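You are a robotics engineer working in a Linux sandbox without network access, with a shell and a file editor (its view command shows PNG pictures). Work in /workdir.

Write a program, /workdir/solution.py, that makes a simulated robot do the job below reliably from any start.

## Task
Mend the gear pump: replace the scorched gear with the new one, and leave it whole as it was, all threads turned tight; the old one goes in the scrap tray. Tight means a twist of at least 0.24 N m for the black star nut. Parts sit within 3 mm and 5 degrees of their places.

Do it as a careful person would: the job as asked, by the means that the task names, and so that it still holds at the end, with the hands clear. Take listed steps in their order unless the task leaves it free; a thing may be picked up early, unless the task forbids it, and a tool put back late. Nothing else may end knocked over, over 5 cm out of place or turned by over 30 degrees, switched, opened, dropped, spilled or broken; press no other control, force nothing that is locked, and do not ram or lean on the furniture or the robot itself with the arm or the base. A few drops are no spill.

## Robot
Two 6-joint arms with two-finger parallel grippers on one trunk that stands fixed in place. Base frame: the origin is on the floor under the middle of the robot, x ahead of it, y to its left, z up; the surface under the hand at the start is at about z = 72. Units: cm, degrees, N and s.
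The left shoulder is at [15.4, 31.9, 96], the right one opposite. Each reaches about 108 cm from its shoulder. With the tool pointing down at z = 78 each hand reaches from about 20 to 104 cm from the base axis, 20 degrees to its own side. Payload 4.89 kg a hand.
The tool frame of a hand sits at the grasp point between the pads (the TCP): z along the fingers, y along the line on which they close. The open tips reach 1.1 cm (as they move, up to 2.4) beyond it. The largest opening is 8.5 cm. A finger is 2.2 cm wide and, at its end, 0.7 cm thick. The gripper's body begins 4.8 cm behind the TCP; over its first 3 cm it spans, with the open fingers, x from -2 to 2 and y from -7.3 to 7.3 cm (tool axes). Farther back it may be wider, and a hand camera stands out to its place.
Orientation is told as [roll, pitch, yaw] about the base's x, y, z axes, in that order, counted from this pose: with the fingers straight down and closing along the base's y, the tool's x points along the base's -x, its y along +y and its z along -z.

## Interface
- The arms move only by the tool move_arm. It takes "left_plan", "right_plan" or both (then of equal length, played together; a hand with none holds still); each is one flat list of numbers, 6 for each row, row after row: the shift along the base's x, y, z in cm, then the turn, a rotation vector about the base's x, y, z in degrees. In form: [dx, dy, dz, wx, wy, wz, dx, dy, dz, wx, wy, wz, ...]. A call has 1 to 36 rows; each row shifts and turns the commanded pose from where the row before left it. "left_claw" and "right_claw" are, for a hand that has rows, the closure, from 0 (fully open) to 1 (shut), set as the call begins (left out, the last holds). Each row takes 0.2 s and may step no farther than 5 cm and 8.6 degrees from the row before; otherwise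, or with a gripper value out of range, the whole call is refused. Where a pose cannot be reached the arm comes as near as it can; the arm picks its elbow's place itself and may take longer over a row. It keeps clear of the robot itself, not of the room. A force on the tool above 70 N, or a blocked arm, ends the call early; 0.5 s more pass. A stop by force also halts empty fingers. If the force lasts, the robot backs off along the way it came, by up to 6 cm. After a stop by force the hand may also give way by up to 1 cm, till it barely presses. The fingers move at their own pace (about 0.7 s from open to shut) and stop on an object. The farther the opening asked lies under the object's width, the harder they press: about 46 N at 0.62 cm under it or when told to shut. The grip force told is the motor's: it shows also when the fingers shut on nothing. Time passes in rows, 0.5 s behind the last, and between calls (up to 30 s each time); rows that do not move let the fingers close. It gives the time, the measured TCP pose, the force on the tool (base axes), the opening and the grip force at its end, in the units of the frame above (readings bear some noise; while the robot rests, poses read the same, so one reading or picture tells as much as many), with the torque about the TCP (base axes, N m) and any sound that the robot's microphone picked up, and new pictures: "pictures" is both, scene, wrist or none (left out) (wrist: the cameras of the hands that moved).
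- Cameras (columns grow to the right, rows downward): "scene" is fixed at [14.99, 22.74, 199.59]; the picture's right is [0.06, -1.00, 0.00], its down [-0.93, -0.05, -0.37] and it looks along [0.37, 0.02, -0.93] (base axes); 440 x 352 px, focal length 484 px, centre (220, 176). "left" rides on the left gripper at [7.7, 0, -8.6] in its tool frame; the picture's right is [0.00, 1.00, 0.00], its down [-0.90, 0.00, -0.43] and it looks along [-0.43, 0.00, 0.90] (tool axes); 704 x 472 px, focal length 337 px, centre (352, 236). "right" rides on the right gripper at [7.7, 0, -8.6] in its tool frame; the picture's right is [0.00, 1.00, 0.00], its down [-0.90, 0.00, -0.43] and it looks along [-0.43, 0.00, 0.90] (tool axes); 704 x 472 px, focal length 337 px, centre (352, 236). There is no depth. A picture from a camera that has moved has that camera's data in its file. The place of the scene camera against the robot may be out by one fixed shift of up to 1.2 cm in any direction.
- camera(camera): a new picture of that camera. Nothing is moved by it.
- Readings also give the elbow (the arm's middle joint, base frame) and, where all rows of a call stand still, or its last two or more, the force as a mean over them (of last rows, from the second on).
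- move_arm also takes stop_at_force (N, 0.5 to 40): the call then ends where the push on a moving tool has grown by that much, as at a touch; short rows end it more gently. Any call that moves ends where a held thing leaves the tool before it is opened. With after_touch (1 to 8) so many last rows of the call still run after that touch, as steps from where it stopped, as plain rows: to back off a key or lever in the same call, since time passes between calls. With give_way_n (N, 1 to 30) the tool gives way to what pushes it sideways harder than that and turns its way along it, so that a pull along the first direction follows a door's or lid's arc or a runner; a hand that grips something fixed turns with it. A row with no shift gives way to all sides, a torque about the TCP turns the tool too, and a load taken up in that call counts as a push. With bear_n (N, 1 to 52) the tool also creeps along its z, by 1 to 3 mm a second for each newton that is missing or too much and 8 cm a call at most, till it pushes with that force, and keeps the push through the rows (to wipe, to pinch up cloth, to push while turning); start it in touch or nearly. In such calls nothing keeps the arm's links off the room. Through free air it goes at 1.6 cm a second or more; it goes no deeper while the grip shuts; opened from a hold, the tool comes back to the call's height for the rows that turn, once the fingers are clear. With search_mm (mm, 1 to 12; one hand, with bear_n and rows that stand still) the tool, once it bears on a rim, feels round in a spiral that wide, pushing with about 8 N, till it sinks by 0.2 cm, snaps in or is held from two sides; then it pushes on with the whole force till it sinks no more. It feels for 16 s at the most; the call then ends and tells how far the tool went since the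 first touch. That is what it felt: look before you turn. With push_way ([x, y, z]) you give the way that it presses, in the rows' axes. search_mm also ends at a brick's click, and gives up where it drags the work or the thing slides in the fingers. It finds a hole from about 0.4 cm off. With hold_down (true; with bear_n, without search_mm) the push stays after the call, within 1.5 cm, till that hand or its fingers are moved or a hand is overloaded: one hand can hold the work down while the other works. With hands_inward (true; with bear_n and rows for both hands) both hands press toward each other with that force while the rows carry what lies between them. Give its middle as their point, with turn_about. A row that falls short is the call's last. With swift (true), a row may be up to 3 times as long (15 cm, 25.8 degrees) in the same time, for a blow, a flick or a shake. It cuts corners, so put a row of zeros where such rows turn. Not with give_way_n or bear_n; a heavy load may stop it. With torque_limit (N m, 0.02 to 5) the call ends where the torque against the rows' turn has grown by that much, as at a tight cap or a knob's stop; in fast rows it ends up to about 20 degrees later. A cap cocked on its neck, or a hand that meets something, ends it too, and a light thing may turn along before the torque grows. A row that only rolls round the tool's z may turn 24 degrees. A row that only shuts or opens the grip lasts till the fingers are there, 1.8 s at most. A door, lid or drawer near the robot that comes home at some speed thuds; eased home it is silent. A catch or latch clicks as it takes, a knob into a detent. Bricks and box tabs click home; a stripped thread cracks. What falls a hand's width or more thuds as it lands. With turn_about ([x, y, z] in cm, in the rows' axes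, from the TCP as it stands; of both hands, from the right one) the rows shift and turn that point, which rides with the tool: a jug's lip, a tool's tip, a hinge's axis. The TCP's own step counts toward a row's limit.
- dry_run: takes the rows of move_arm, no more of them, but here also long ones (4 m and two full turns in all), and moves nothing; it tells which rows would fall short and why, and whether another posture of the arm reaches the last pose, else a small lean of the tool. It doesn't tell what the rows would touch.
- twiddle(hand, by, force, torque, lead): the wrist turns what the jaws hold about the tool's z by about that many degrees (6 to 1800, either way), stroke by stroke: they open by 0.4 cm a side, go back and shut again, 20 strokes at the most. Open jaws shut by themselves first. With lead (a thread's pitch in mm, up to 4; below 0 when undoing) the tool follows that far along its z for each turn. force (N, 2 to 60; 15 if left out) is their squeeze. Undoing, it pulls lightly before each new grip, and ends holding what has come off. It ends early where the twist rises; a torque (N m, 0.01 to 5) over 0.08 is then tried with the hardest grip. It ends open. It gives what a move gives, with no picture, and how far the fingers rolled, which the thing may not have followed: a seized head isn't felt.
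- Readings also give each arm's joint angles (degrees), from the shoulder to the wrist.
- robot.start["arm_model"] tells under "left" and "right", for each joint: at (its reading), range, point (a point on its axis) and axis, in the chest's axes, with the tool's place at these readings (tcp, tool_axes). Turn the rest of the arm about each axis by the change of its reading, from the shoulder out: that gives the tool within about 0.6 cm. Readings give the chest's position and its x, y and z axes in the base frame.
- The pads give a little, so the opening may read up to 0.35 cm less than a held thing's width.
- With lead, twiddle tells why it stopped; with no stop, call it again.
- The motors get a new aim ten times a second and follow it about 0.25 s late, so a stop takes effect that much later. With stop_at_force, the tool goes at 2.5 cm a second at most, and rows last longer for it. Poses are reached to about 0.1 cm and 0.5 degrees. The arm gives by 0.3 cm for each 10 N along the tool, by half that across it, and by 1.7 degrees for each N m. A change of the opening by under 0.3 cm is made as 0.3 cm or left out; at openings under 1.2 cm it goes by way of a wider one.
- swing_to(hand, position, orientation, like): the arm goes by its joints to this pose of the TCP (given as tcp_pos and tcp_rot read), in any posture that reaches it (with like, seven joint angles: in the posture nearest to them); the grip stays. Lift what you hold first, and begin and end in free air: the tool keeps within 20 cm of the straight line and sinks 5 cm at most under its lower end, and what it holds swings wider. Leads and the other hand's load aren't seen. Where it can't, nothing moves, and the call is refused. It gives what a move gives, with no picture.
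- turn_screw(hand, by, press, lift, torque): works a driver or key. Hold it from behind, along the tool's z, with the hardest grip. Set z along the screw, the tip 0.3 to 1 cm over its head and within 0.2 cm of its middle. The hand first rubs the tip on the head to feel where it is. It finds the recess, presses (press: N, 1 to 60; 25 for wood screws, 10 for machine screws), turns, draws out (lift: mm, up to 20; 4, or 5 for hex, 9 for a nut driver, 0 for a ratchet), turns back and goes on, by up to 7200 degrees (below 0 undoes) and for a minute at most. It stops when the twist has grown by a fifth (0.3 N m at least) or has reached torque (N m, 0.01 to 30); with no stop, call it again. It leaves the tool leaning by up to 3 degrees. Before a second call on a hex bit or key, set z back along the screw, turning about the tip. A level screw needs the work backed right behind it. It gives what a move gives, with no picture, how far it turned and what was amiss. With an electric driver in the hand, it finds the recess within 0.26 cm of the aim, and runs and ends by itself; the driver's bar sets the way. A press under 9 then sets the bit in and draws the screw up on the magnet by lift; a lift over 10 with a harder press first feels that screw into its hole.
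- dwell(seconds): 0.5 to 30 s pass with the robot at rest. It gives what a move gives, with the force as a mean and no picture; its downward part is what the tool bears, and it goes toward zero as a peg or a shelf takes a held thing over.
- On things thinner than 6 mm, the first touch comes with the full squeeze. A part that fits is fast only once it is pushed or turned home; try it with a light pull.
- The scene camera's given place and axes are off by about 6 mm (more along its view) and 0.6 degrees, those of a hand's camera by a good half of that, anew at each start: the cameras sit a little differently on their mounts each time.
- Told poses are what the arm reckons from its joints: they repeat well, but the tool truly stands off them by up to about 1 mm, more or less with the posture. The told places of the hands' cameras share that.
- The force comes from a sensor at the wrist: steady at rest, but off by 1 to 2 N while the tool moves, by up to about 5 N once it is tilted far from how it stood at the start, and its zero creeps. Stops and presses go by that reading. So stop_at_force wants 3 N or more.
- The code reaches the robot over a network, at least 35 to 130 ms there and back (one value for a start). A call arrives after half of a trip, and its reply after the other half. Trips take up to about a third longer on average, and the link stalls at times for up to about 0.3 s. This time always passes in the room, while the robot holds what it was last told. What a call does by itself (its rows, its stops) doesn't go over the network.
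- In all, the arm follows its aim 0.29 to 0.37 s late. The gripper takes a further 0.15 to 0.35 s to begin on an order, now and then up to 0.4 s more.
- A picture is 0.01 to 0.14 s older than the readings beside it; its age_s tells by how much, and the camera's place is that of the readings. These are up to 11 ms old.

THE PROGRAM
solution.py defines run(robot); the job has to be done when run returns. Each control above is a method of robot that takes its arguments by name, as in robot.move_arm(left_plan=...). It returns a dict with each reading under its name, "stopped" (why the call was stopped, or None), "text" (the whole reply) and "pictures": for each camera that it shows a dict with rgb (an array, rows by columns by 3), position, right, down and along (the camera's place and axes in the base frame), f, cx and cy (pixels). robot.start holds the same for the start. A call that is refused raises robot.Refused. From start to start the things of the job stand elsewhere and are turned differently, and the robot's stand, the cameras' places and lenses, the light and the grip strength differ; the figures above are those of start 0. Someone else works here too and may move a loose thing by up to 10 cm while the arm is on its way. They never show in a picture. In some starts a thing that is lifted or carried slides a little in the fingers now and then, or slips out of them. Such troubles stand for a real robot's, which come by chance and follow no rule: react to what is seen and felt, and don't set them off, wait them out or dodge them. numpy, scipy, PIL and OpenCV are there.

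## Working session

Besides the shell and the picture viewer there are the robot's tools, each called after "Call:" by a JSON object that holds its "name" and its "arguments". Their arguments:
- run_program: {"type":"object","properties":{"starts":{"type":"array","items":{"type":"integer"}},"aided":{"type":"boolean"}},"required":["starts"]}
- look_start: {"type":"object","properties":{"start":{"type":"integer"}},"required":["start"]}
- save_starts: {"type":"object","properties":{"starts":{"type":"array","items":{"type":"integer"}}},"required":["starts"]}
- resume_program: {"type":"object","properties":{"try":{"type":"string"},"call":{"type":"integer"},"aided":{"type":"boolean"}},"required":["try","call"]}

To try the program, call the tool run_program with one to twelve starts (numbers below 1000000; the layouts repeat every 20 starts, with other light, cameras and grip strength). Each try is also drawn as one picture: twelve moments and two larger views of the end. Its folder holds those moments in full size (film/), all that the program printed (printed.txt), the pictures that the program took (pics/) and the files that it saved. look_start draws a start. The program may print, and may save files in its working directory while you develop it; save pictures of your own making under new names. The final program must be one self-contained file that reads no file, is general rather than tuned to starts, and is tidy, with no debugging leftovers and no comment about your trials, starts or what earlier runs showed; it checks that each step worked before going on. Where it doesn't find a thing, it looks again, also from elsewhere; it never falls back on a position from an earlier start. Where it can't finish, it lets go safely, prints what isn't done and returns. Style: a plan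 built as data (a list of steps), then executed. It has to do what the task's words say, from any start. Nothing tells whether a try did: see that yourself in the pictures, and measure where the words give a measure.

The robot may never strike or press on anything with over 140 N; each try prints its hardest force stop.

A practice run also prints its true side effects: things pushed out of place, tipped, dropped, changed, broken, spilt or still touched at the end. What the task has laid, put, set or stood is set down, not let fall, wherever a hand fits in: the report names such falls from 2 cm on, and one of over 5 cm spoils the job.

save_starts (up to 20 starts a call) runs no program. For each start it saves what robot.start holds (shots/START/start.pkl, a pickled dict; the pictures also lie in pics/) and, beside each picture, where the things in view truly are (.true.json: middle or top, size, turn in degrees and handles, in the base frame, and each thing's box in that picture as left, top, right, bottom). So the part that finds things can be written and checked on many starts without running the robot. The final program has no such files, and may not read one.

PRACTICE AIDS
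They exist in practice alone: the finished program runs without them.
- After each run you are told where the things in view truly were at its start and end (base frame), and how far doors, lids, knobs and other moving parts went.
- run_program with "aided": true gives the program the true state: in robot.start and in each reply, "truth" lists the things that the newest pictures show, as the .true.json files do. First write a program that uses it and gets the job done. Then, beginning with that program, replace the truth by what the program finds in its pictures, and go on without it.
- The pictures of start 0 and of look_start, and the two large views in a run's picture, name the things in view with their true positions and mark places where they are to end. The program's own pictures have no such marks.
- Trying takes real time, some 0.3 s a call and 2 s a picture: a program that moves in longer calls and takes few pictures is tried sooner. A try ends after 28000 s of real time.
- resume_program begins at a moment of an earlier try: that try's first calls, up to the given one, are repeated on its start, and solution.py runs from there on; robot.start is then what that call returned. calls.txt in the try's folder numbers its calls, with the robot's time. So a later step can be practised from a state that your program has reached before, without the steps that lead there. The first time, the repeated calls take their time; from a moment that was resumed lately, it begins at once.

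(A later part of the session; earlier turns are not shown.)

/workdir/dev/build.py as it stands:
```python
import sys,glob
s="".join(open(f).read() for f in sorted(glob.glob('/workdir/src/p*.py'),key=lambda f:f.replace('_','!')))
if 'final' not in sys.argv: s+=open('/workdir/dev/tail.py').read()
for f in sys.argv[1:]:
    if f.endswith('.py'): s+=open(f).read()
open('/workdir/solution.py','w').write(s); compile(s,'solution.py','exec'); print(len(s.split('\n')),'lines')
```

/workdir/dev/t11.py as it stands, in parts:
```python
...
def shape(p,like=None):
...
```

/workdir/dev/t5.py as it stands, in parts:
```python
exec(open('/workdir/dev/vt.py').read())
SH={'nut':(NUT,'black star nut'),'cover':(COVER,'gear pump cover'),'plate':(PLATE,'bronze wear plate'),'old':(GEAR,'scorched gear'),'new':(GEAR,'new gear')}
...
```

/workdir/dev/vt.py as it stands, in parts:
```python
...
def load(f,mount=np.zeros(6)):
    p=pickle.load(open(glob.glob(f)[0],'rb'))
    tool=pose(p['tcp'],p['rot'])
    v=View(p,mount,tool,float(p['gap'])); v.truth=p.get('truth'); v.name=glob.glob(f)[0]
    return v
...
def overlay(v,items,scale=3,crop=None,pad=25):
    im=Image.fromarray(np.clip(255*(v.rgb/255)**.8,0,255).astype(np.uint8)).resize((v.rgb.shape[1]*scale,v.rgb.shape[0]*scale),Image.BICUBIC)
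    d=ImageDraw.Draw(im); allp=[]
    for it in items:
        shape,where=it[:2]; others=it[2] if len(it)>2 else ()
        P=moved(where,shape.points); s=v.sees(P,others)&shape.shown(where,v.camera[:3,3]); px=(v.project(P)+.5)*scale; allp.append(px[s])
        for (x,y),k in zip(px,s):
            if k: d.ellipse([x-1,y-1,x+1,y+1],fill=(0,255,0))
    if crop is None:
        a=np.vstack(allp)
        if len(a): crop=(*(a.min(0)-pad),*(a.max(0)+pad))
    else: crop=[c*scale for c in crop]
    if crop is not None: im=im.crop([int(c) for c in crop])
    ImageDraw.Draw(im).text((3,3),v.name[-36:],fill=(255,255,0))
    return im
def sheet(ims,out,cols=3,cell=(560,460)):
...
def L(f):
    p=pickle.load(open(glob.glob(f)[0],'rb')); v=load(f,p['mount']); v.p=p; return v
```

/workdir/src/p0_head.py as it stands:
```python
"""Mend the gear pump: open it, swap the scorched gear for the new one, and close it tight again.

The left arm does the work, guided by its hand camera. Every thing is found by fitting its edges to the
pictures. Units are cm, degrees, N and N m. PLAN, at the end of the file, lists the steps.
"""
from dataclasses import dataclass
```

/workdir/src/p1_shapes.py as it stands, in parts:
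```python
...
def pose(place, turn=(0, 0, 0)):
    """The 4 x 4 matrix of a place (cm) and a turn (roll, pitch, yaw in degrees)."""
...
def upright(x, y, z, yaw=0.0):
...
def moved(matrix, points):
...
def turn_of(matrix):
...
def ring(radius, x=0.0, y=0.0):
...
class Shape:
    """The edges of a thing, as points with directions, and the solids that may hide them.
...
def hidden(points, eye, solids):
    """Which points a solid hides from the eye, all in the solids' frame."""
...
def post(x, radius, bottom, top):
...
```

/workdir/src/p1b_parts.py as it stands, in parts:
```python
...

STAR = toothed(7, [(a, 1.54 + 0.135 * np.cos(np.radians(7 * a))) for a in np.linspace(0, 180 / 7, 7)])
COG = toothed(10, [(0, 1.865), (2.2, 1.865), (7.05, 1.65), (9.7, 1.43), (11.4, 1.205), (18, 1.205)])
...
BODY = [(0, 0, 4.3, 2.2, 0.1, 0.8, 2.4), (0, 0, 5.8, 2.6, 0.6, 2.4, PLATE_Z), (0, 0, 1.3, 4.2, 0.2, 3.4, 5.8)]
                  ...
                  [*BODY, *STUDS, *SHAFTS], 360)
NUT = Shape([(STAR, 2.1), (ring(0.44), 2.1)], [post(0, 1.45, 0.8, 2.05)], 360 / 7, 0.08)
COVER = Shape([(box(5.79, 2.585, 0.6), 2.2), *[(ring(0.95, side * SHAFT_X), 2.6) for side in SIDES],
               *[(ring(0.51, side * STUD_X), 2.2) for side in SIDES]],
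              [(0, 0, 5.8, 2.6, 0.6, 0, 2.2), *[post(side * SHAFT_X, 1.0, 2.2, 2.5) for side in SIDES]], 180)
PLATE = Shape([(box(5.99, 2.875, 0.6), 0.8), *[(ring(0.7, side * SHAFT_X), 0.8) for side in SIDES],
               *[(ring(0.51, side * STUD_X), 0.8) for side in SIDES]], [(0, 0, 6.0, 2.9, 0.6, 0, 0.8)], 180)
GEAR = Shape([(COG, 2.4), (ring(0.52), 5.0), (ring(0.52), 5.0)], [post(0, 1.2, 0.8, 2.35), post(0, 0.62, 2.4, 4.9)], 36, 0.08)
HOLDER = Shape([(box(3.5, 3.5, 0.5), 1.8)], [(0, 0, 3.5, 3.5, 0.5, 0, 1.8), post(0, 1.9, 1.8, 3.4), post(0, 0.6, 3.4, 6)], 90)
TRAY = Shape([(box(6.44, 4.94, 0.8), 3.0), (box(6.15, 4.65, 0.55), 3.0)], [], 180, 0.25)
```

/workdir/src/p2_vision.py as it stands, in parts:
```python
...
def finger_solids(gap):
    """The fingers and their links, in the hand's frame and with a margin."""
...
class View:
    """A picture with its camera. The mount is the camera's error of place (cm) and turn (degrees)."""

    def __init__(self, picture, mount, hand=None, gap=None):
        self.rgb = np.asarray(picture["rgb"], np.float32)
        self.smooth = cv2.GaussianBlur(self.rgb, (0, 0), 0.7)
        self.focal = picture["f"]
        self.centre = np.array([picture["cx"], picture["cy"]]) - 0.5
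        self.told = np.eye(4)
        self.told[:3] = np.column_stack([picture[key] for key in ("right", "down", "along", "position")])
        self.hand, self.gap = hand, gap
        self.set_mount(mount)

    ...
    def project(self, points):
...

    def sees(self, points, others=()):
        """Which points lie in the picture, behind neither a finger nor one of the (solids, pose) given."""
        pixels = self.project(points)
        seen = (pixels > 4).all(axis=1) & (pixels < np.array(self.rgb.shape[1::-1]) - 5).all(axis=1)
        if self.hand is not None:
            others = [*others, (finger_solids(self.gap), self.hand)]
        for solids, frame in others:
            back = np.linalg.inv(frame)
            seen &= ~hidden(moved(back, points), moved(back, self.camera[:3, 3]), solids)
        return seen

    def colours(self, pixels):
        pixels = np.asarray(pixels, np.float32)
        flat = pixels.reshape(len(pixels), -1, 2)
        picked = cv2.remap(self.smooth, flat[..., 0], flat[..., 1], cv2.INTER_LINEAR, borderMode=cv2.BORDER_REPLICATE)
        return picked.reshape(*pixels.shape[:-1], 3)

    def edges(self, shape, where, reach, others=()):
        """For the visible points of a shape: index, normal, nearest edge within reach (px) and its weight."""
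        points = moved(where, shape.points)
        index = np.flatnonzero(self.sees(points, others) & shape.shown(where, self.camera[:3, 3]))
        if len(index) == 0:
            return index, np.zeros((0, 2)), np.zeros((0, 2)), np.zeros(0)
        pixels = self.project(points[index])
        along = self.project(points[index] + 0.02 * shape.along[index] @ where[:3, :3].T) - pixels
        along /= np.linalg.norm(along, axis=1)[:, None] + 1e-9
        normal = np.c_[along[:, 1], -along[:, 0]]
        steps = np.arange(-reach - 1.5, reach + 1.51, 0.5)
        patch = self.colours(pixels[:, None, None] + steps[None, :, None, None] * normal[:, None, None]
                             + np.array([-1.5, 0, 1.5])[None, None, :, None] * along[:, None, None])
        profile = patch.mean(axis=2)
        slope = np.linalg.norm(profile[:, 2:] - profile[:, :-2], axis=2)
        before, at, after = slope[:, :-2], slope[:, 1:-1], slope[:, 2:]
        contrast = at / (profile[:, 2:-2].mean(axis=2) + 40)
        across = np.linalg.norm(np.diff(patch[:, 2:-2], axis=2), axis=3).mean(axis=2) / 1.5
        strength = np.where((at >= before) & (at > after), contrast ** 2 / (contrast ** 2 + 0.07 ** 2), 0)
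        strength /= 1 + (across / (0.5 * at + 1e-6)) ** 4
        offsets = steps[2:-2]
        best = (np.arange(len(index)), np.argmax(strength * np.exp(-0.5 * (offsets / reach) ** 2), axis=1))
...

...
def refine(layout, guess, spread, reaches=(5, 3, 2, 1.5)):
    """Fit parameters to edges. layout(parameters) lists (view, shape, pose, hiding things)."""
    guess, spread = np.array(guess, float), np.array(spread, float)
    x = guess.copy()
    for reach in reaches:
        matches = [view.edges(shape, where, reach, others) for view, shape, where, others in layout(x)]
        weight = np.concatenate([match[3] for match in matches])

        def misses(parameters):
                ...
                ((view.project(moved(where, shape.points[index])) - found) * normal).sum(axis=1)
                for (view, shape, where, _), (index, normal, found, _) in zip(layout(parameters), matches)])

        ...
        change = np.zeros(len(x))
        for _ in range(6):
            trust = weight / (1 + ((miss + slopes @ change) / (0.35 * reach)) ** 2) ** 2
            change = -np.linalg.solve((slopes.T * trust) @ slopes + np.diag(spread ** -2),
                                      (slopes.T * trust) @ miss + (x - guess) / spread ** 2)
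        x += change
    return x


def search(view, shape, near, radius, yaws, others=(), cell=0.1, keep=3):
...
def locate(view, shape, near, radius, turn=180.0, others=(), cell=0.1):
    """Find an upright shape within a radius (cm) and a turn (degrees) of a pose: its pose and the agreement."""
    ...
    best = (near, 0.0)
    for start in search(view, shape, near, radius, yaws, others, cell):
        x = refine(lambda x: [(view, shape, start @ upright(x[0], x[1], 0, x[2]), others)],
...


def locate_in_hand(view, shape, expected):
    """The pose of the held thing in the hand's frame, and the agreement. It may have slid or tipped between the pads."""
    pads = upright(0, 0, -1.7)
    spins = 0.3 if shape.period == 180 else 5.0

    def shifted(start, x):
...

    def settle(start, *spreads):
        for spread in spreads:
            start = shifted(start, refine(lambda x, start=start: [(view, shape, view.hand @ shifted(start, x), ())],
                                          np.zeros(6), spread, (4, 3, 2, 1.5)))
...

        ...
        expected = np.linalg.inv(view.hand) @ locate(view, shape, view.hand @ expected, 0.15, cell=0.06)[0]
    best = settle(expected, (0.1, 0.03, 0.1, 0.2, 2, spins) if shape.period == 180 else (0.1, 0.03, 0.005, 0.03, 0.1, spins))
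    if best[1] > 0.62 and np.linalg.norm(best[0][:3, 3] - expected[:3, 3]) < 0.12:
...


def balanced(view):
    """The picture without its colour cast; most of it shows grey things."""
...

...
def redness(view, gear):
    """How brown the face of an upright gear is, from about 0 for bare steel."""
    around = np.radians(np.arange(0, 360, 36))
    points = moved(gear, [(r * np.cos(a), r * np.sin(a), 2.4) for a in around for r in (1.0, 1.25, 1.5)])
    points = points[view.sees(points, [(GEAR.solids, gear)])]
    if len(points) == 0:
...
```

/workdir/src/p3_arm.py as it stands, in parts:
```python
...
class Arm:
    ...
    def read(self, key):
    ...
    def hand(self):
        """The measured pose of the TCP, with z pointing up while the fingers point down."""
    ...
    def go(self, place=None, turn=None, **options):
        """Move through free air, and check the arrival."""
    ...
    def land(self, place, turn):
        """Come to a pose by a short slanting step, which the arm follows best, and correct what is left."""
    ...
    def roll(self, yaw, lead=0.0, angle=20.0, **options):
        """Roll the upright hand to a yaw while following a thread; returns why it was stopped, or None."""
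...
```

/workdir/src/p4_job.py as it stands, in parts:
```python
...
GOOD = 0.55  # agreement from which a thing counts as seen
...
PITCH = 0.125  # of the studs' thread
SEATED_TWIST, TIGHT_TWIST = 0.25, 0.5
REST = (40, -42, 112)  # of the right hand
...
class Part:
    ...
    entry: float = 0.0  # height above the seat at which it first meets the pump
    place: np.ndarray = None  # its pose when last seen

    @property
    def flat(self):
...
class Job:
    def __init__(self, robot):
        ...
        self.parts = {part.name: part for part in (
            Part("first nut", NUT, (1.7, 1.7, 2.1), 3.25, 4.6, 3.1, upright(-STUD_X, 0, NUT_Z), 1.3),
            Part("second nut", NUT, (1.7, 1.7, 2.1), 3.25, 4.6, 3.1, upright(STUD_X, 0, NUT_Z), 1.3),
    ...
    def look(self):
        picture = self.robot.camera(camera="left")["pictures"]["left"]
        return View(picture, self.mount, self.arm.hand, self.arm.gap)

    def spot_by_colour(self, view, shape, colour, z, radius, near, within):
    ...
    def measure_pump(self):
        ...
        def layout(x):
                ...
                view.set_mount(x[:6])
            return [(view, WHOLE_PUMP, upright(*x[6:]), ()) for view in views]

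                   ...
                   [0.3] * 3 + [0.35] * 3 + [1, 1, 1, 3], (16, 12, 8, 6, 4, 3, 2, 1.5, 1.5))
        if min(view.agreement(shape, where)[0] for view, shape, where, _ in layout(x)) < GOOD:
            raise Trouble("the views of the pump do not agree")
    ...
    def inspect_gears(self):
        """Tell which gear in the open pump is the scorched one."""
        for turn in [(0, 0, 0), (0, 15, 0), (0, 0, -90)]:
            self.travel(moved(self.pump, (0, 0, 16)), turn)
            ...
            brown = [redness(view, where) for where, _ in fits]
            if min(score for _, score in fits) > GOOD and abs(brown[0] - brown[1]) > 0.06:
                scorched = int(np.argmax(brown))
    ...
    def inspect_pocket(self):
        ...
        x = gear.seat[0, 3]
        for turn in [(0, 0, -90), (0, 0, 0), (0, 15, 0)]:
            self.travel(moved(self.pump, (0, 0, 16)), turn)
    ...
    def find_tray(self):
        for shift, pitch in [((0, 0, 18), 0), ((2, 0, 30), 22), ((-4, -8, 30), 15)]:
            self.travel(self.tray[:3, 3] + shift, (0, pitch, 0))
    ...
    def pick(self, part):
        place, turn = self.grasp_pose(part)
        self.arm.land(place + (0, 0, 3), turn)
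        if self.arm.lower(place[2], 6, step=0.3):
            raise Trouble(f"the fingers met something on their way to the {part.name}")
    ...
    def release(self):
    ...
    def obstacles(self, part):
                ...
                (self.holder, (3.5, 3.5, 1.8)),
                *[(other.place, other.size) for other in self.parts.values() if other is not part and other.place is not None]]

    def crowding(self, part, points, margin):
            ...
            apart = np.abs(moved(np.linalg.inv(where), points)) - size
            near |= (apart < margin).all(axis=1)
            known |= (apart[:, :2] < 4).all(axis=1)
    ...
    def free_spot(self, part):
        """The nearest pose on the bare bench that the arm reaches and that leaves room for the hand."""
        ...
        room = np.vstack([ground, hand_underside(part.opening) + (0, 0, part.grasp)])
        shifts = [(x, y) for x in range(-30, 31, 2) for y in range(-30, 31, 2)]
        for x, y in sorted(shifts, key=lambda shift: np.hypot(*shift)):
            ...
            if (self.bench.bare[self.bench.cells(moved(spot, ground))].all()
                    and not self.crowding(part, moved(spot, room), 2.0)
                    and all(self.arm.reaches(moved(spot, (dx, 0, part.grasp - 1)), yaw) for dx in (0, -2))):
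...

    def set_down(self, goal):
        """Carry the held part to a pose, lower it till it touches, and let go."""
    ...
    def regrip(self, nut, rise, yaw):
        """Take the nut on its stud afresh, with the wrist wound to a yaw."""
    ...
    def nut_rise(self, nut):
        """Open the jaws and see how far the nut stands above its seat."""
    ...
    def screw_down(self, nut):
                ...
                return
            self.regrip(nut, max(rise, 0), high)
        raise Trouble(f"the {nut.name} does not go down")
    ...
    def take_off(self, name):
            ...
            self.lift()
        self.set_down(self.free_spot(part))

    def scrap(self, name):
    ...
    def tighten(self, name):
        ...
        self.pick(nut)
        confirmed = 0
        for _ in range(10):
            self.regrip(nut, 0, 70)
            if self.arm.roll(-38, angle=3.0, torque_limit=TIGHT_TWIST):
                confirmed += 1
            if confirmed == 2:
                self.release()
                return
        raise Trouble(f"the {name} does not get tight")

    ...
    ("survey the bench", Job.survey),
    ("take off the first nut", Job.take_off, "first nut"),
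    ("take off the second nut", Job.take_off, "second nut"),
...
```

```bash
cd /workdir && python - <<'E'
import re
def sub(f,a,b,n=1):
    s=open(f).read(); assert s.count(a)>=1,(f,a); open(f,'w').write(s.replace(a,b,n))
P='src/p1b_parts.py'
sub(P,"1.54 + 0.135 *","1.535 + 0.133 *")
sub(P,"NUT = Shape([(STAR, 2.1), (ring(0.44), 2.1)], [post(0, 1.45, 0.8, 2.05)], 360 / 7, 0.08)",
"NUT = Shape([(STAR, 2.1), (ring(0.43), 2.1)], [post(0, 1.35, 0.9, 2.05)], 360 / 7, 0.08, hems=[(STAR, 0.88)])")
sub(P,"GEAR = Shape([(COG, 2.4), (ring(0.52), 5.0), (ring(0.52), 5.0)], [post(0, 1.2, 0.8, 2.35), post(0, 0.62, 2.4, 4.9)], 36, 0.08)",
"""GEAR = Shape([(COG, 2.4), (ring(0.52), 5.0), (ring(0.52), 5.0)],
             [post(0, 1.18, 0.8, 2.35), post(0, 0.62, 2.4, 4.9)], 36, 0.08, hems=[(COG, 0.8)])""")
V='src/p2_vision.py'
sub(V,'''    """A picture with its camera. The mount is the camera's error of place (cm) and turn (degrees)."""

    def __init__(self, picture, mount, hand=None, gap=None):''','''    """A picture of the hand camera. The mount is that camera's error of place (cm) and turn (degrees)."""

    def __init__(self, picture, mount, hand, gap):''')
sub(V,"self.hand, self.gap = hand, gap\n","self.hand = hand\n        self.screens = [(finger_solids(gap), hand)]  # solids that hide things, with their pose\n")
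s=open(V).read()
a=s.index("    def sees("); b=s.index("    def colours")
s=s[:a]+'''    def sees(self, points):
        """Which points lie in the picture and behind none of the screens."""
        pixels = self.project(points)
        seen = (pixels > 4).all(axis=1) & (pixels < np.array(self.rgb.shape[1::-1]) - 5).all(axis=1)
        for solids, frame in self.screens:
            back = np.linalg.inv(frame)
            seen &= ~hidden(moved(back, points), moved(back, self.camera[:3, 3]), solids)
        return seen

'''+s[b:]
s=s.replace(", others=()","").replace("where, others in layout","where in layout").replace(", others)",")").replace("yaws, others, cell","yaws, cell")
s=s.replace("(view, shape, where, _), (index","(view, shape, where), (index").replace("lists (view, shape, pose, hiding things)","lists (view, shape, pose)")
s=s.replace("view.hand @ shifted(start, x), ())]","view.hand @ shifted(start, x))]")
s=s.replace("points = points[view.sees(points, [(GEAR.solids, gear)])]","points = points[view.sees(points) & ~hidden(moved(back, points), moved(back, view.camera[:3, 3]), GEAR.solids)]")
s=s.replace("    around = np.radians(np.arange(0, 360, 36))\n","    around, back = np.radians(np.arange(0, 360, 36)), np.linalg.inv(gear)\n")
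a=s.index("    best = settle(expected"); b=s.index("def balanced")
s=s[:a]+'''    best = still = settle(expected, (0.1, 0.05, 0.1, 0.2, 2, spins) if flat else (0.1, 0.05, 0.005, 0.03, 0.1, spins))
    for slide, tip in [(0, 0), (-0.4, 0), (0, 6), (0, -6), (-0.4, 6), (-0.4, -6), (0, 14), (0, -14), (0.4, 0),
                       (-0.8, 0), (-0.4, 14), (-0.4, -14), (0, 24), (0, -24)]:
        if best[1] > 0.72:
            break
        near = view.hand @ shifted(expected, (0, 0, slide, 0, tip, 0))
        found, _ = locate(view, shape, near, 1.2, 1 if flat else 180, cell=0.06)
        fit = settle(np.linalg.inv(view.hand) @ found, (0.2, 0.05, 0.2, 0.3, 3, spins), (0.1, 0.03, 0.1, 0.2, 2, spins))
        if fit[1] > max(best[1], still[1] + 0.07):
            best = fit
    return best


'''+s[b:]
s=s.replace("    pads = upright(0, 0, -1.7)\n    spins = 0.3 if shape.period == 180 else 5.0","    pads, flat = upright(0, 0, -1.7), shape.period == 180\n    spins = 0.3 if flat else 5.0")
open(V,'w').write(s)
J='src/p4_job.py'
sub(J,'''        return View(picture, self.mount, self.arm.hand, self.arm.gap)
''','''        view = View(picture, self.mount, self.arm.hand, self.arm.gap)
        if self.bench is not None:
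            view.screens.append((BODY, self.pump))
        return view
''')
sub(J,"upright(*x[6:]), ()) for view in views]","upright(*x[6:])) for view in views]")
sub(J,"for view, shape, where, _ in layout(x)","for view, shape, where in layout(x)")
sub('dev/vt.py',"v=View(p,mount,tool,float(p['gap']));","v=View(p,mount,tool,float(p['gap'])); v.gap=float(p['gap']);")
sub('dev/vt.py',"v.sees(P,others)","v.sees(P)")
sub('dev/vt.py',"v.p=p; return v","v.p=p\n    if p['pump'] is not None: v.screens.append((BODY,p['pump']))\n    return v")
E
grep -n "others" src/p2_vision.py; cat dev/t5.py | head -30; cat > dev/t12.py <<'E'
exec(open('/workdir/dev/vt.py').read())
import re
rng=np.random.default_rng(0)
SH={'first nut':NUT,'second nut':NUT,'cover':COVER,'wear plate':PLATE,'scorched gear':GEAR,'new gear':GEAR}
def f(p): return f"{p[:3,3].round(2)} t{np.round(turn_of(p)[:2],1)}"
for run in sys.argv[1:]:
    log=open(f'runs/{run}/log.txt').read()
    for k in re.findall(r'> check_grip\(\)\n\s+PIC (v\d+)',log):
        v=L(f'runs/{run}/{k}.pkl'); S=SH[v.p['held']]; g=v.p['grip']; t=time.time()
        p,sc=locate_in_hand(v,S,g); out=f"{k} {v.p['held'][:8]:8} exp{g[:3,3].round(2)} -> {f(p)} {sc:.2f} {time.time()-t:.1f}s |"
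        for d in [(0,.5,0),(.4,0,0),(0,0,8),(.3,.3,-10)]:
            pads=upright(0,0,-1.7); e=pads@pose((d[0],0,d[1]),(0,d[2],0))@np.linalg.inv(pads)@p
            q,s2=locate_in_hand(v,S,e); out+=f" {(q[:3,3]-p[:3,3]).round(2)[[0,2]]}{turn_of(q)[1]-turn_of(p)[1]:+.0f} {s2:.2f}"
        print(out)
E
python dev/t12.py 018_start21 018_start27
```

```text
exec(open('/workdir/dev/vt.py').read())
SH={'nut':(NUT,'black star nut'),'cover':(COVER,'gear pump cover'),'plate':(PLATE,'bronze wear plate'),'old':(GEAR,'scorched gear'),'new':(GEAR,'new gear')}
rng=np.random.default_rng(0); ims=[]
for s in (1,2,3,4,8,16):
    x=np.load(f'view/mount{s}.npy'); out=[]
    for f in sorted(glob.glob(f'runs/013_start{s}/*.pkl')):
        n=f.split('/')[-1][3:-4]
        if not n.endswith(('_carried','_over')): continue
        S,name=[v for k,v in SH.items() if n.startswith(k)][0]
        v=load(f,x[:6]); T=tru(v,name,v.hand[:3,3])
        if T is None: continue
        T=np.linalg.inv(v.hand)@upright(x[6]-round(x[6]*2)/2,x[7]-round(x[7]*2)/2,x[8]-72)@T
        if S is NUT: T=T@upright(0,0,0,-13)
        p,sc=locate_in_hand(v,S,T)
        near=upright(0,0,-1.7)@pose((rng.uniform(-.5,.5),0,rng.uniform(-.2,.5)),(0,rng.uniform(-8,8),0))@upright(0,0,1.7)@T
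        t=time.time(); p2,sc2=locate_in_hand(v,S,near); dt=time.time()-t
        e=p[:3,3]-T[:3,3]; r=turn_of(p@np.linalg.inv(T)); e2=p2[:3,3]-p[:3,3]
        out.append(f'{n}:{e[0]:+.2f},{e[1]:+.2f},{e[2]:+.2f} p{r[1]:+.1f} y{wrap(r[2],S.period):+.1f} s{sc:.2f}'+(f' !!!{e2} s{sc2:.2f}' if np.abs(e2).max()>.04 else ''))
        if s in(3,16) : ims.append(overlay(v,[(S,v.hand@p)]))
    print(s,' | '.join(out),dt)
sheet(ims,'m1.png',5,(340,380))
v015 first nu exp[ 0.    0.   -3.05] -> [ 0.06 -0.02 -3.3 ] t[0.  0.1] 0.73 0.4s | [-0.  0.]+0 0.73 [0. 0.]-0 0.73 [ 0. -0.]+0 0.73 [ 0.01 -0.01]-0 0.73
v022 second n exp[ 0.    0.   -3.13] -> [-0.05  0.01 -3.13] t[ 0. -0.] 0.64 2.9s | [ 0.09 -0.13]-0 0.68 [ 0.09 -0.14]-0 0.68 [ 0.09 -0.14]-0 0.68 [ 0.09 -0.13]-0 0.68
v026 cover    exp[ 0.01  0.   -2.72] -> [ 0.02  0.04 -2.71] t[-0.1  0.2] 0.79 0.0s | [-0.  0.]+0 0.80 [-0.  0.]+0 0.80 [ 0.05 -0.03]+0 0.78 [ 0.01 -0.01]-0 0.80
v030 wear pla exp[ 0.01  0.   -2.16] -> [ 0.01  0.04 -2.15] t[0.  0.1] 0.84 0.0s | [-0.01  0.02]+0 0.84 [ 0.06 -0.01]+0 0.77 [-0.  0.]+0 0.84 [ 0. -0.]-0 0.84
v037 scorched exp[ 0.07  0.   -5.23] -> [ 0.1   0.07 -5.23] t[0. 0.] 0.63 4.3s | [ 0.02 -0.07]+0 0.64 [ 0.03 -0.08]+1 0.64 [ 0.03 -0.08]+1 0.64 [ 0.04 -0.1 ]+1 0.64
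v042 new gear exp[ 0.01  0.   -5.18] -> [ 0.01  0.04 -5.18] t[-0.  0.] 0.59 4.1s | [ 0.11 -0.21]-1 0.63 [ 0.09 -0.18]-0 0.63 [ 0.13 -0.27]-1 0.63 [ 0.09 -0.17]-0 0.63
v046 wear pla exp[ 0.05  0.   -2.15] -> [ 0.02  0.04 -2.17] t[-0.1  0.1] 0.85 0.0s | [0.04 0.  ]+0 0.85 [-0.  0.]+0 0.85 [ 0.04 -0.  ]+0 0.84 [-0.  0.]+0 0.85
v052 cover    exp[-0.    0.   -2.62] -> [-0.01  0.04 -2.63] t[-0.   0.1] 0.81 0.0s | [-0.  0.]+0 0.81 [-0. -0.]+0 0.81 [-0.  0.]+0 0.81 [ 0. -0.]-0 0.81
v056 second n exp[ 0.04  0.   -3.07] -> [-0.06 -0.   -3.07] t[-0.  0.] 0.62 3.0s | [ 0.09 -0.12]+0 0.65 [ 0.1  -0.13]-0 0.66 [ 0.12 -0.14]-0 0.65 [ 0.07 -0.1 ]+0 0.65
v067 first nu exp[-0.02  0.   -3.09] -> [-0.14  0.05 -3.09] t[-0.  0.] 0.65 3.0s | [ 0.07 -0.09]+0 0.70 [ 0. -0.]+0 0.65 [ 0.08 -0.1 ]+0 0.70 [ 0.08 -0.09]+0 0.70
v015 first nu exp[ 0.    0.   -3.12] -> [-0.15 -0.   -3.3 ] t[0.2 0.2] 0.79 0.3s | [-0.  0.]-0 0.79 [-0.  0.]-0 0.79 [-0.  0.]-0 0.79 [ 0. -0.]-0 0.79
v022 second n exp[ 0.    0.   -3.08] -> [-0.11  0.03 -3.3 ] t[0.1 0.1] 0.80 0.3s | [-0.01  0.01]+0 0.80 [ 0. -0.]+0 0.80 [-0.  0.]+0 0.80 [ 0. -0.]+0 0.80
v026 cover    exp[ 0.01  0.   -2.64] -> [ 0.06 -0.05 -2.67] t[ 0.  -0.2] 0.82 0.0s | [ 0. -0.]-0 0.82 [ 0.04 -0.02]+0 0.81 [ 0.03 -0.02]+0 0.81 [-0.  0.]+0 0.82
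```

```bash
cd /workdir && cat > dev/t13.py <<'E'
exec(open('/workdir/dev/vt.py').read())
ims=[]
for k,S,g in ((55,NUT,upright(.04,0,-3.07,-14.3)),(56,NUT,upright(.04,0,-3.07,-14.3)),(66,NUT,upright(-.02,0,-3.09,-25.8)),(67,NUT,upright(-.02,0,-3.09,-25.8))):
    v=L(f'runs/018_start21/v0{k}.pkl'); ims.append(overlay(v,[(S,v.hand@g)],5,crop=(270,235,434,365))); print(np.linalg.inv(v.hand)@v.told, v.focal)
sheet(ims,'m1.png',2,(760,600))
E
python dev/t13.py
```

```text
[[ 0.001  0.903  0.43  -7.66 ]
 [ 1.    -0.001 -0.001 -0.01 ]
 [-0.     0.43  -0.903  8.577]
 [ 0.     0.     0.     1.   ]] 336.9
[[ 0.001  0.903  0.43  -7.736]
 [ 1.    -0.    -0.    -0.014]
 [-0.     0.43  -0.903  8.54 ]
 [ 0.     0.     0.     1.   ]] 336.9
[[ 0.     0.903  0.431 -7.645]
 [ 1.     0.    -0.    -0.007]
 [-0.     0.431 -0.903  8.563]
 [ 0.     0.     0.     1.   ]] 336.9
[[ 0.001  0.903  0.43  -7.712]
 [ 1.    -0.002  0.001  0.013]
 [ 0.002  0.43  -0.903  8.547]
 [ 0.     0.     0.     1.   ]] 336.9
```

View /workdir/view/m1.png

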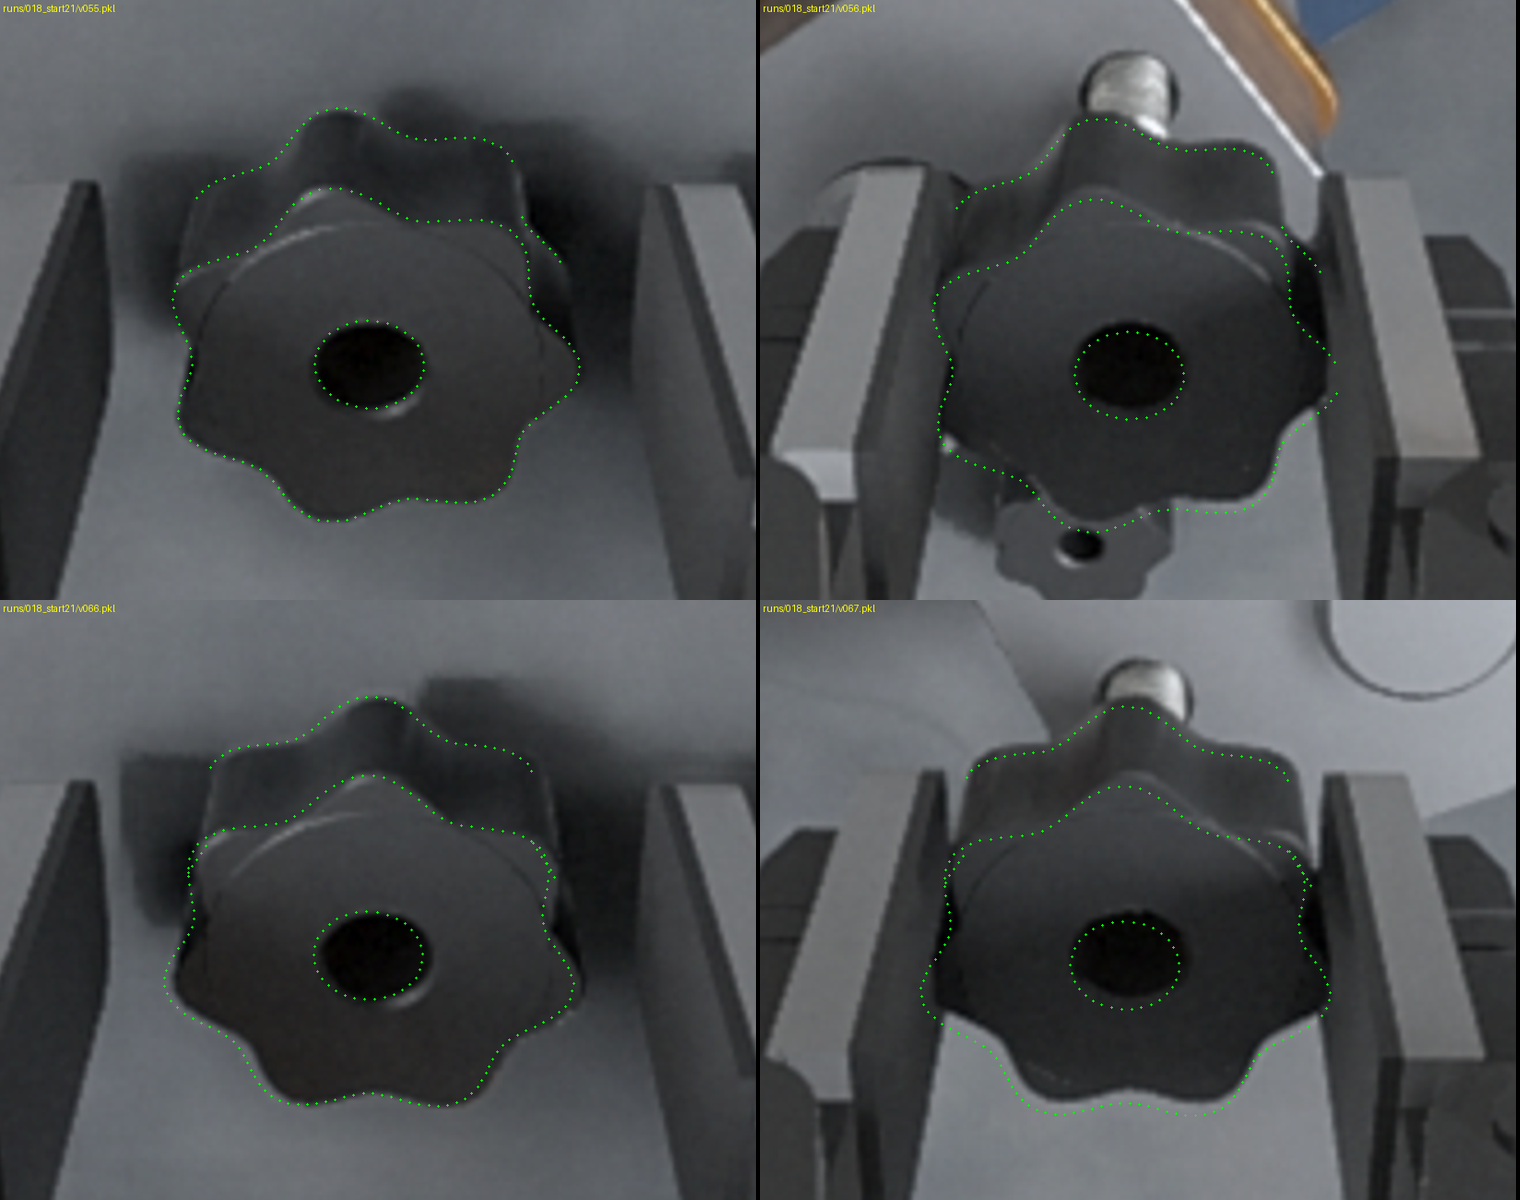

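```bash
cd /workdir && cat > dev/t14.py <<'E'
exec(open('/workdir/dev/vt.py').read())
for run in ('018_start21','018_start27'):
  D=[]
  for f in sorted(glob.glob(f'runs/{run}/v*.pkl')):
    p=pickle.load(open(f,'rb')); H=pose(p['tcp'],p['rot']); C=np.eye(4); C[:3]=np.column_stack([p[k] for k in ("right","down","along","position")])
    w=C[:3,3]-moved(H,(-7.7,0,8.6)); R=(np.linalg.inv(H)@C)[:3,:3]
    D.append(w)
    if run.endswith('21') and len(D)%2: print(f[-8:-4],p['tcp'],p['rot'],w, H[:3,:3].T@w, round(p['age_s'],2), R[:,2].round(4))
  print(np.mean(D,0),np.std(D,0))
print(p['position'],p['right'],p['along'])
E
python dev/t14.py
```

```text
v001 [ 37.96  22.01 112.02] [ 0.1  9.8 -0.2] [ 0.054 -0.026 -0.055] [ 0.063 -0.026 -0.045] 0.04 [ 0.431 -0.002 -0.902]
v003 [52.44 19.98 88.02] [ 0.3 25.1  0.1] [ 0.055 -0.019 -0.044] [ 0.068 -0.019 -0.017] 0.02 [ 0.431 -0.    -0.902]
v005 [49.45 20.02 88.02] [ 0.1 -0.2 90. ] [ 0.025  0.02  -0.023] [ 0.02  -0.025 -0.023] 0.02 [ 0.429 -0.001 -0.903]
v007 [ 45.43  33.93 105.87] [-0.1 15.   0. ] [ 0.062 -0.015 -0.06 ] [ 0.075 -0.015 -0.042] 0.03 [ 0.43  -0.001 -0.903]
v009 [ 51.44  19.93 107.85] [-0.1 25.1 -0.1] [ 0.025 -0.031 -0.074] [ 0.054 -0.031 -0.057] 0.04 [ 0.431 -0.001 -0.902]
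v011 [49.44 24.61 84.12] [-0.1 -0.1 -0.2] [ 0.035 -0.032 -0.047] [ 0.035 -0.032 -0.047] 0.04 [ 0.43  -0.001 -0.903]
v013 [49.46 24.62 84.68] [  0.1  -0.1 154.9] [ 0.017 -0.001 -0.047] [-0.016 -0.007 -0.046] 0.05 [ 0.429  0.001 -0.903]
v015 [39.44 23.91 79.17] [0.1 0.  0.1] [ 0.04  -0.042 -0.04 ] [ 0.04  -0.042 -0.04 ] 0.02 [ 0.43  -0.    -0.903]
v017 [49.37 15.2  90.2 ] [0.  0.  0.1] [ 0.05   0.013 -0.05 ] [ 0.05   0.013 -0.05 ] 0.04 [ 0.431 -0.001 -0.902]
v019 [49.44 15.22 84.44] [  0.   -0.1 143.5] [ 0.018  0.009 -0.027] [-0.009 -0.018 -0.027] 0.03 [ 0.429  0.001 -0.903]
v021 [49.41 15.22 84.91] [  0.   -0.1 143.5] [ 0.018  0.009 -0.047] [-0.009 -0.018 -0.047] 0.03 [ 0.43  -0.    -0.903]
v023 [37.53 13.93 81.09] [-0.2 -1.4 -0.3] [ 0.008  0.009 -0.039] [ 0.007  0.009 -0.039] 0.02 [ 0.431 -0.001 -0.902]
v025 [49.51 19.94 81.59] [  0.2  -0.3 -90.6] [-0.011 -0.045 -0.02 ] [ 0.045 -0.011 -0.02 ] 0.03 [ 0.431  0.    -0.902]
v027 [41.32 37.94 80.54] [  0.1  -0.3 -90.7] [ 0.03  -0.065 -0.02 ] [ 0.064  0.031 -0.02 ] 0.02 [ 0.43   0.001 -0.903]
v029 [49.5  19.92 80.23] [  0.    0.  -90.7] [ 0.016 -0.059 -0.03 ] [ 0.059  0.017 -0.03 ] 0.02 [ 0.431  0.001 -0.902]
v031 [39.44  1.92 80.04] [  0.    0.  -90.8] [ 0.002  0.001 -0.03 ] [-0.001  0.002 -0.03 ] 0.02 [ 0.431  0.    -0.902]
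v033 [49.41 18.37 86.89] [ -0.1   0.1 -90.8] [ 0.038 -0.034 -0.023] [ 0.034  0.038 -0.023] 0.02 [ 0.432  0.001 -0.902]
v035 [59.79 41.75 89.94] [ 0.2 -0.1 -0.1] [ 0.035 -0.003 -0.016] [ 0.035 -0.003 -0.017] 0.03 [ 0.43  -0.002 -0.903]
v037 [59.89 42.2  81.59] [  0.   -0.1 -72.8] [ 0.051 -0.03  -0.017] [ 0.044  0.04  -0.017] 0.02 [ 0.431  0.    -0.902]
v039 [49.52 19.92 87.83] [  0.    0.  -90.2] [ 0.013 -0.05  -0.03 ] [ 0.05   0.013 -0.03 ] 0.04 [ 0.431 -0.001 -0.902]
v041 [55.76  0.38 78.05] [  0.1   0.  -90.7] [ 0.031 -0.06  -0.01 ] [ 0.059  0.032 -0.01 ] 0.03 [ 0.431 -0.    -0.902]
v043 [49.22 18.56 86.9 ] [  0.   -1.5 -76.4] [ 0.033 -0.06  -0.015] [ 0.066  0.018 -0.017] 0.04 [ 0.431  0.001 -0.903]
v045 [39.45  2.   74.02] [  0.3   0.  -90.6] [ 0.034 -0.07  -0.03 ] [ 0.07   0.035 -0.03 ] 0.02 [ 0.432 -0.001 -0.902]
v047 [49.44 19.97 86.22] [  0.1   0.  -90.6] [ 0.044 -0.02  -0.03 ] [ 0.019  0.045 -0.03 ] 0.03 [ 0.431  0.    -0.902]
v049 [41.42 37.94 74.52] [  0.   -0.1 -91.2] [ 0.028 -0.023 -0.047] [ 0.023  0.029 -0.047] 0.04 [ 0.431 -0.    -0.902]
v051 [41.56 37.85 74.49] [ -0.2  -0.1 -93.1] [ 0.053 -0.052 -0.036] [ 0.049  0.056 -0.036] 0.02 [ 0.431 -0.    -0.902]
v053 [49.32 19.92 87.51] [  0.1   0.  -90.6] [ 0.034 -0.05  -0.05 ] [ 0.049  0.035 -0.05 ] 0.02 [ 0.431 -0.001 -0.903]
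v055 [37.49 13.92 74.94] [ 0.  -0.2  0. ] [ 0.04  -0.01  -0.023] [ 0.04  -0.01  -0.023] 0.05 [ 0.43  -0.001 -0.903]
v057 [49.47 15.25 84.82] [   0.     0.  -176.7] [ 0.003 -0.023 -0.03 ] [-0.001  0.023 -0.03 ] 0.04 [ 0.43  -0.    -0.903]
v059 [49.42 15.24 84.39] [   0.     0.  -176.3] [ 0.016 -0.037 -0.04 ] [-0.014  0.038 -0.04 ] 0.03 [ 0.43  -0.    -0.903]
v061 [49.45 15.26 84.21] [   0.1   -0.1 -176.5] [ 0.02  -0.036 -0.037] [-0.018  0.037 -0.037] 0.03 [ 0.431 -0.    -0.903]
v063 [49.41 15.24 84.09] [   0.     0.1 -101.9] [ 0.005 -0.05  -0.023] [ 0.048  0.015 -0.023] 0.02 [ 0.431  0.    -0.902]
v065 [39.31 23.89 80.93] [ 0.  -0.1  0.7] [ 0.044  0.004 -0.037] [ 0.044  0.004 -0.037] 0.04 [ 0.43  -0.001 -0.903]
v067 [49.48 24.67 86.43] [ -0.3   0.1 154.8] [ 0.006 -0.017 -0.053] [-0.012  0.013 -0.053] 0.05 [ 0.429  0.001 -0.903]
v069 [49.42 24.62 84.51] [  -0.1    0.1 -165.3] [ 0.033  0.004 -0.043] [-0.033  0.004 -0.043] 0.04 [ 0.43   0.002 -0.903]
v071 [49.46 24.64 84.3 ] [  -0.2    0.  -165.2] [-0.002 -0.028 -0.03 ] [ 0.009  0.027 -0.03 ] 0.02 [ 0.43   0.    -0.903]
v073 [49.47 24.64 84.11] [  -0.2    0.  -165.6] [ 0.004 -0.016 -0.03 ] [-0.     0.017 -0.03 ] 0.03 [ 0.43   0.    -0.903]
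v075 [49.43 24.67 90.01] [ -0.2   0.1 -90.3] [ 0.03  -0.035 -0.033] [ 0.035  0.03  -0.033] 0.04 [ 0.431 -0.    -0.902]
v077 [49.42 15.15 84.21] [0.3 0.2 0.3] [ 0.03  -0.005 -0.017] [ 0.03  -0.005 -0.017] 0.04 [ 0.43  -0.001 -0.903]
v079 [49.43 24.65 84.12] [-0.2  0.1  0.1] [ 0.055 -0.027 -0.033] [ 0.055 -0.027 -0.033] 0.03 [ 0.431 -0.001 -0.903]
[ 0.026 -0.026 -0.034] [0.018 0.022 0.015]
[-0.02   0.007 -0.022] [0.019 0.015 0.012]
[44.4  32.76 88.83] [ 1.    -0.001 -0.001] [-0.001 -0.431 -0.902]
```

```bash
cd /workdir
python - <<'E'
J='src/p4_job.py'
s=open(J).read()
def rep(a,b):
    global s
    assert s.count(a)==1,(s.count(a),a); s=s.replace(a,b)
rep('''    place: np.ndarray = None  # its pose when last seen
''','''    place: np.ndarray = None  # its pose when last seen
    spot: np.ndarray = None  # the pose that is kept free for it on the bench
''')
s=s.replace("3.25, 4.6, 3.1,","3.25, 4.6, 3.2,")
rep("SEATED_TWIST, TIGHT_TWIST = 0.25, 0.5","SEATED_TWIST, TIGHT_TWIST, PROOF_TWIST = 0.25, 0.5, 0.34")
rep('''                *[(other.place, other.size) for other in self.parts.values() if other is not part and other.place is not None]]''',
'''                *[(where, other.size) for other in self.parts.values() if other is not part
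                  for where in (other.place, other.spot) if where is not None]]''')
rep("near |= (apart < margin).all(axis=1)","near |= (apart < (margin, margin, 0.7)).all(axis=1)")
rep("moved(spot, room), 2.0)","moved(spot, room), 1.5)")
rep("for y in range(-30, 31, 2)]","for y in range(-34, 35, 2)]")
rep('''    def set_down(self, goal):''','''    def keep_spots(self):
        for name in ("wear plate", "cover", "first nut", "second nut"):
            self.parts[name].spot = self.free_spot(self.parts[name])

    def set_down(self, goal):''')
rep('''        self.set_down(self.free_spot(part))
''','''        spot, part.spot = self.free_spot(part) if part.spot is None else part.spot, None
        self.set_down(spot)
''')
rep('''    ("take off the first nut"''','''    ("choose where to put the parts", Job.keep_spots),
    ("take off the first nut"''')
rep('''        self.arm.land(place + (0, 0, 3), turn)
        if self.arm.lower''','''        self.arm.go(place + (0, 0, 3), turn, step=2.0)
        if self.arm.lower''')
rep("for turn in [(0, 0, 0), (0, 15, 0), (0, 0, -90)]:","for turn in [(0, 0, -90), (0, 0, 0), (0, 15, 0)]:")
rep("if min(score for _, score in fits) > GOOD and","if min(score for _, score in fits) > GOOD - 0.1 and")
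rep("[((0, 0, 18), 0), ((2, 0, 30), 22), ((-4, -8, 30), 15)]","[((2, 0, 27), 5), ((2, 0, 30), 22), ((-4, -8, 30), 15)]")
rep("self.regrip(nut, max(rise, 0), high)","self.regrip(nut, max(rise, 0.05), high)")
rep('''        confirmed = 0
        for _ in range(10):
            self.regrip(nut, 0, 70)
            if self.arm.roll(-38, angle=3.0, torque_limit=TIGHT_TWIST):
                confirmed += 1
            if confirmed == 2:
                self.release()
                return
''','''        for _ in range(6):
            self.regrip(nut, 0, 70)
            self.arm.roll(-38, angle=3.0, torque_limit=TIGHT_TWIST)
            self.regrip(nut, 0, 70)
            if self.arm.roll(34, angle=2.0, torque_limit=PROOF_TWIST) and abs(self.nut_rise(nut)) < 0.2:
                self.release()
                return
''')
open(J,'w').write(s)
E
python dev/build.py
```

```text
1119 lines
```

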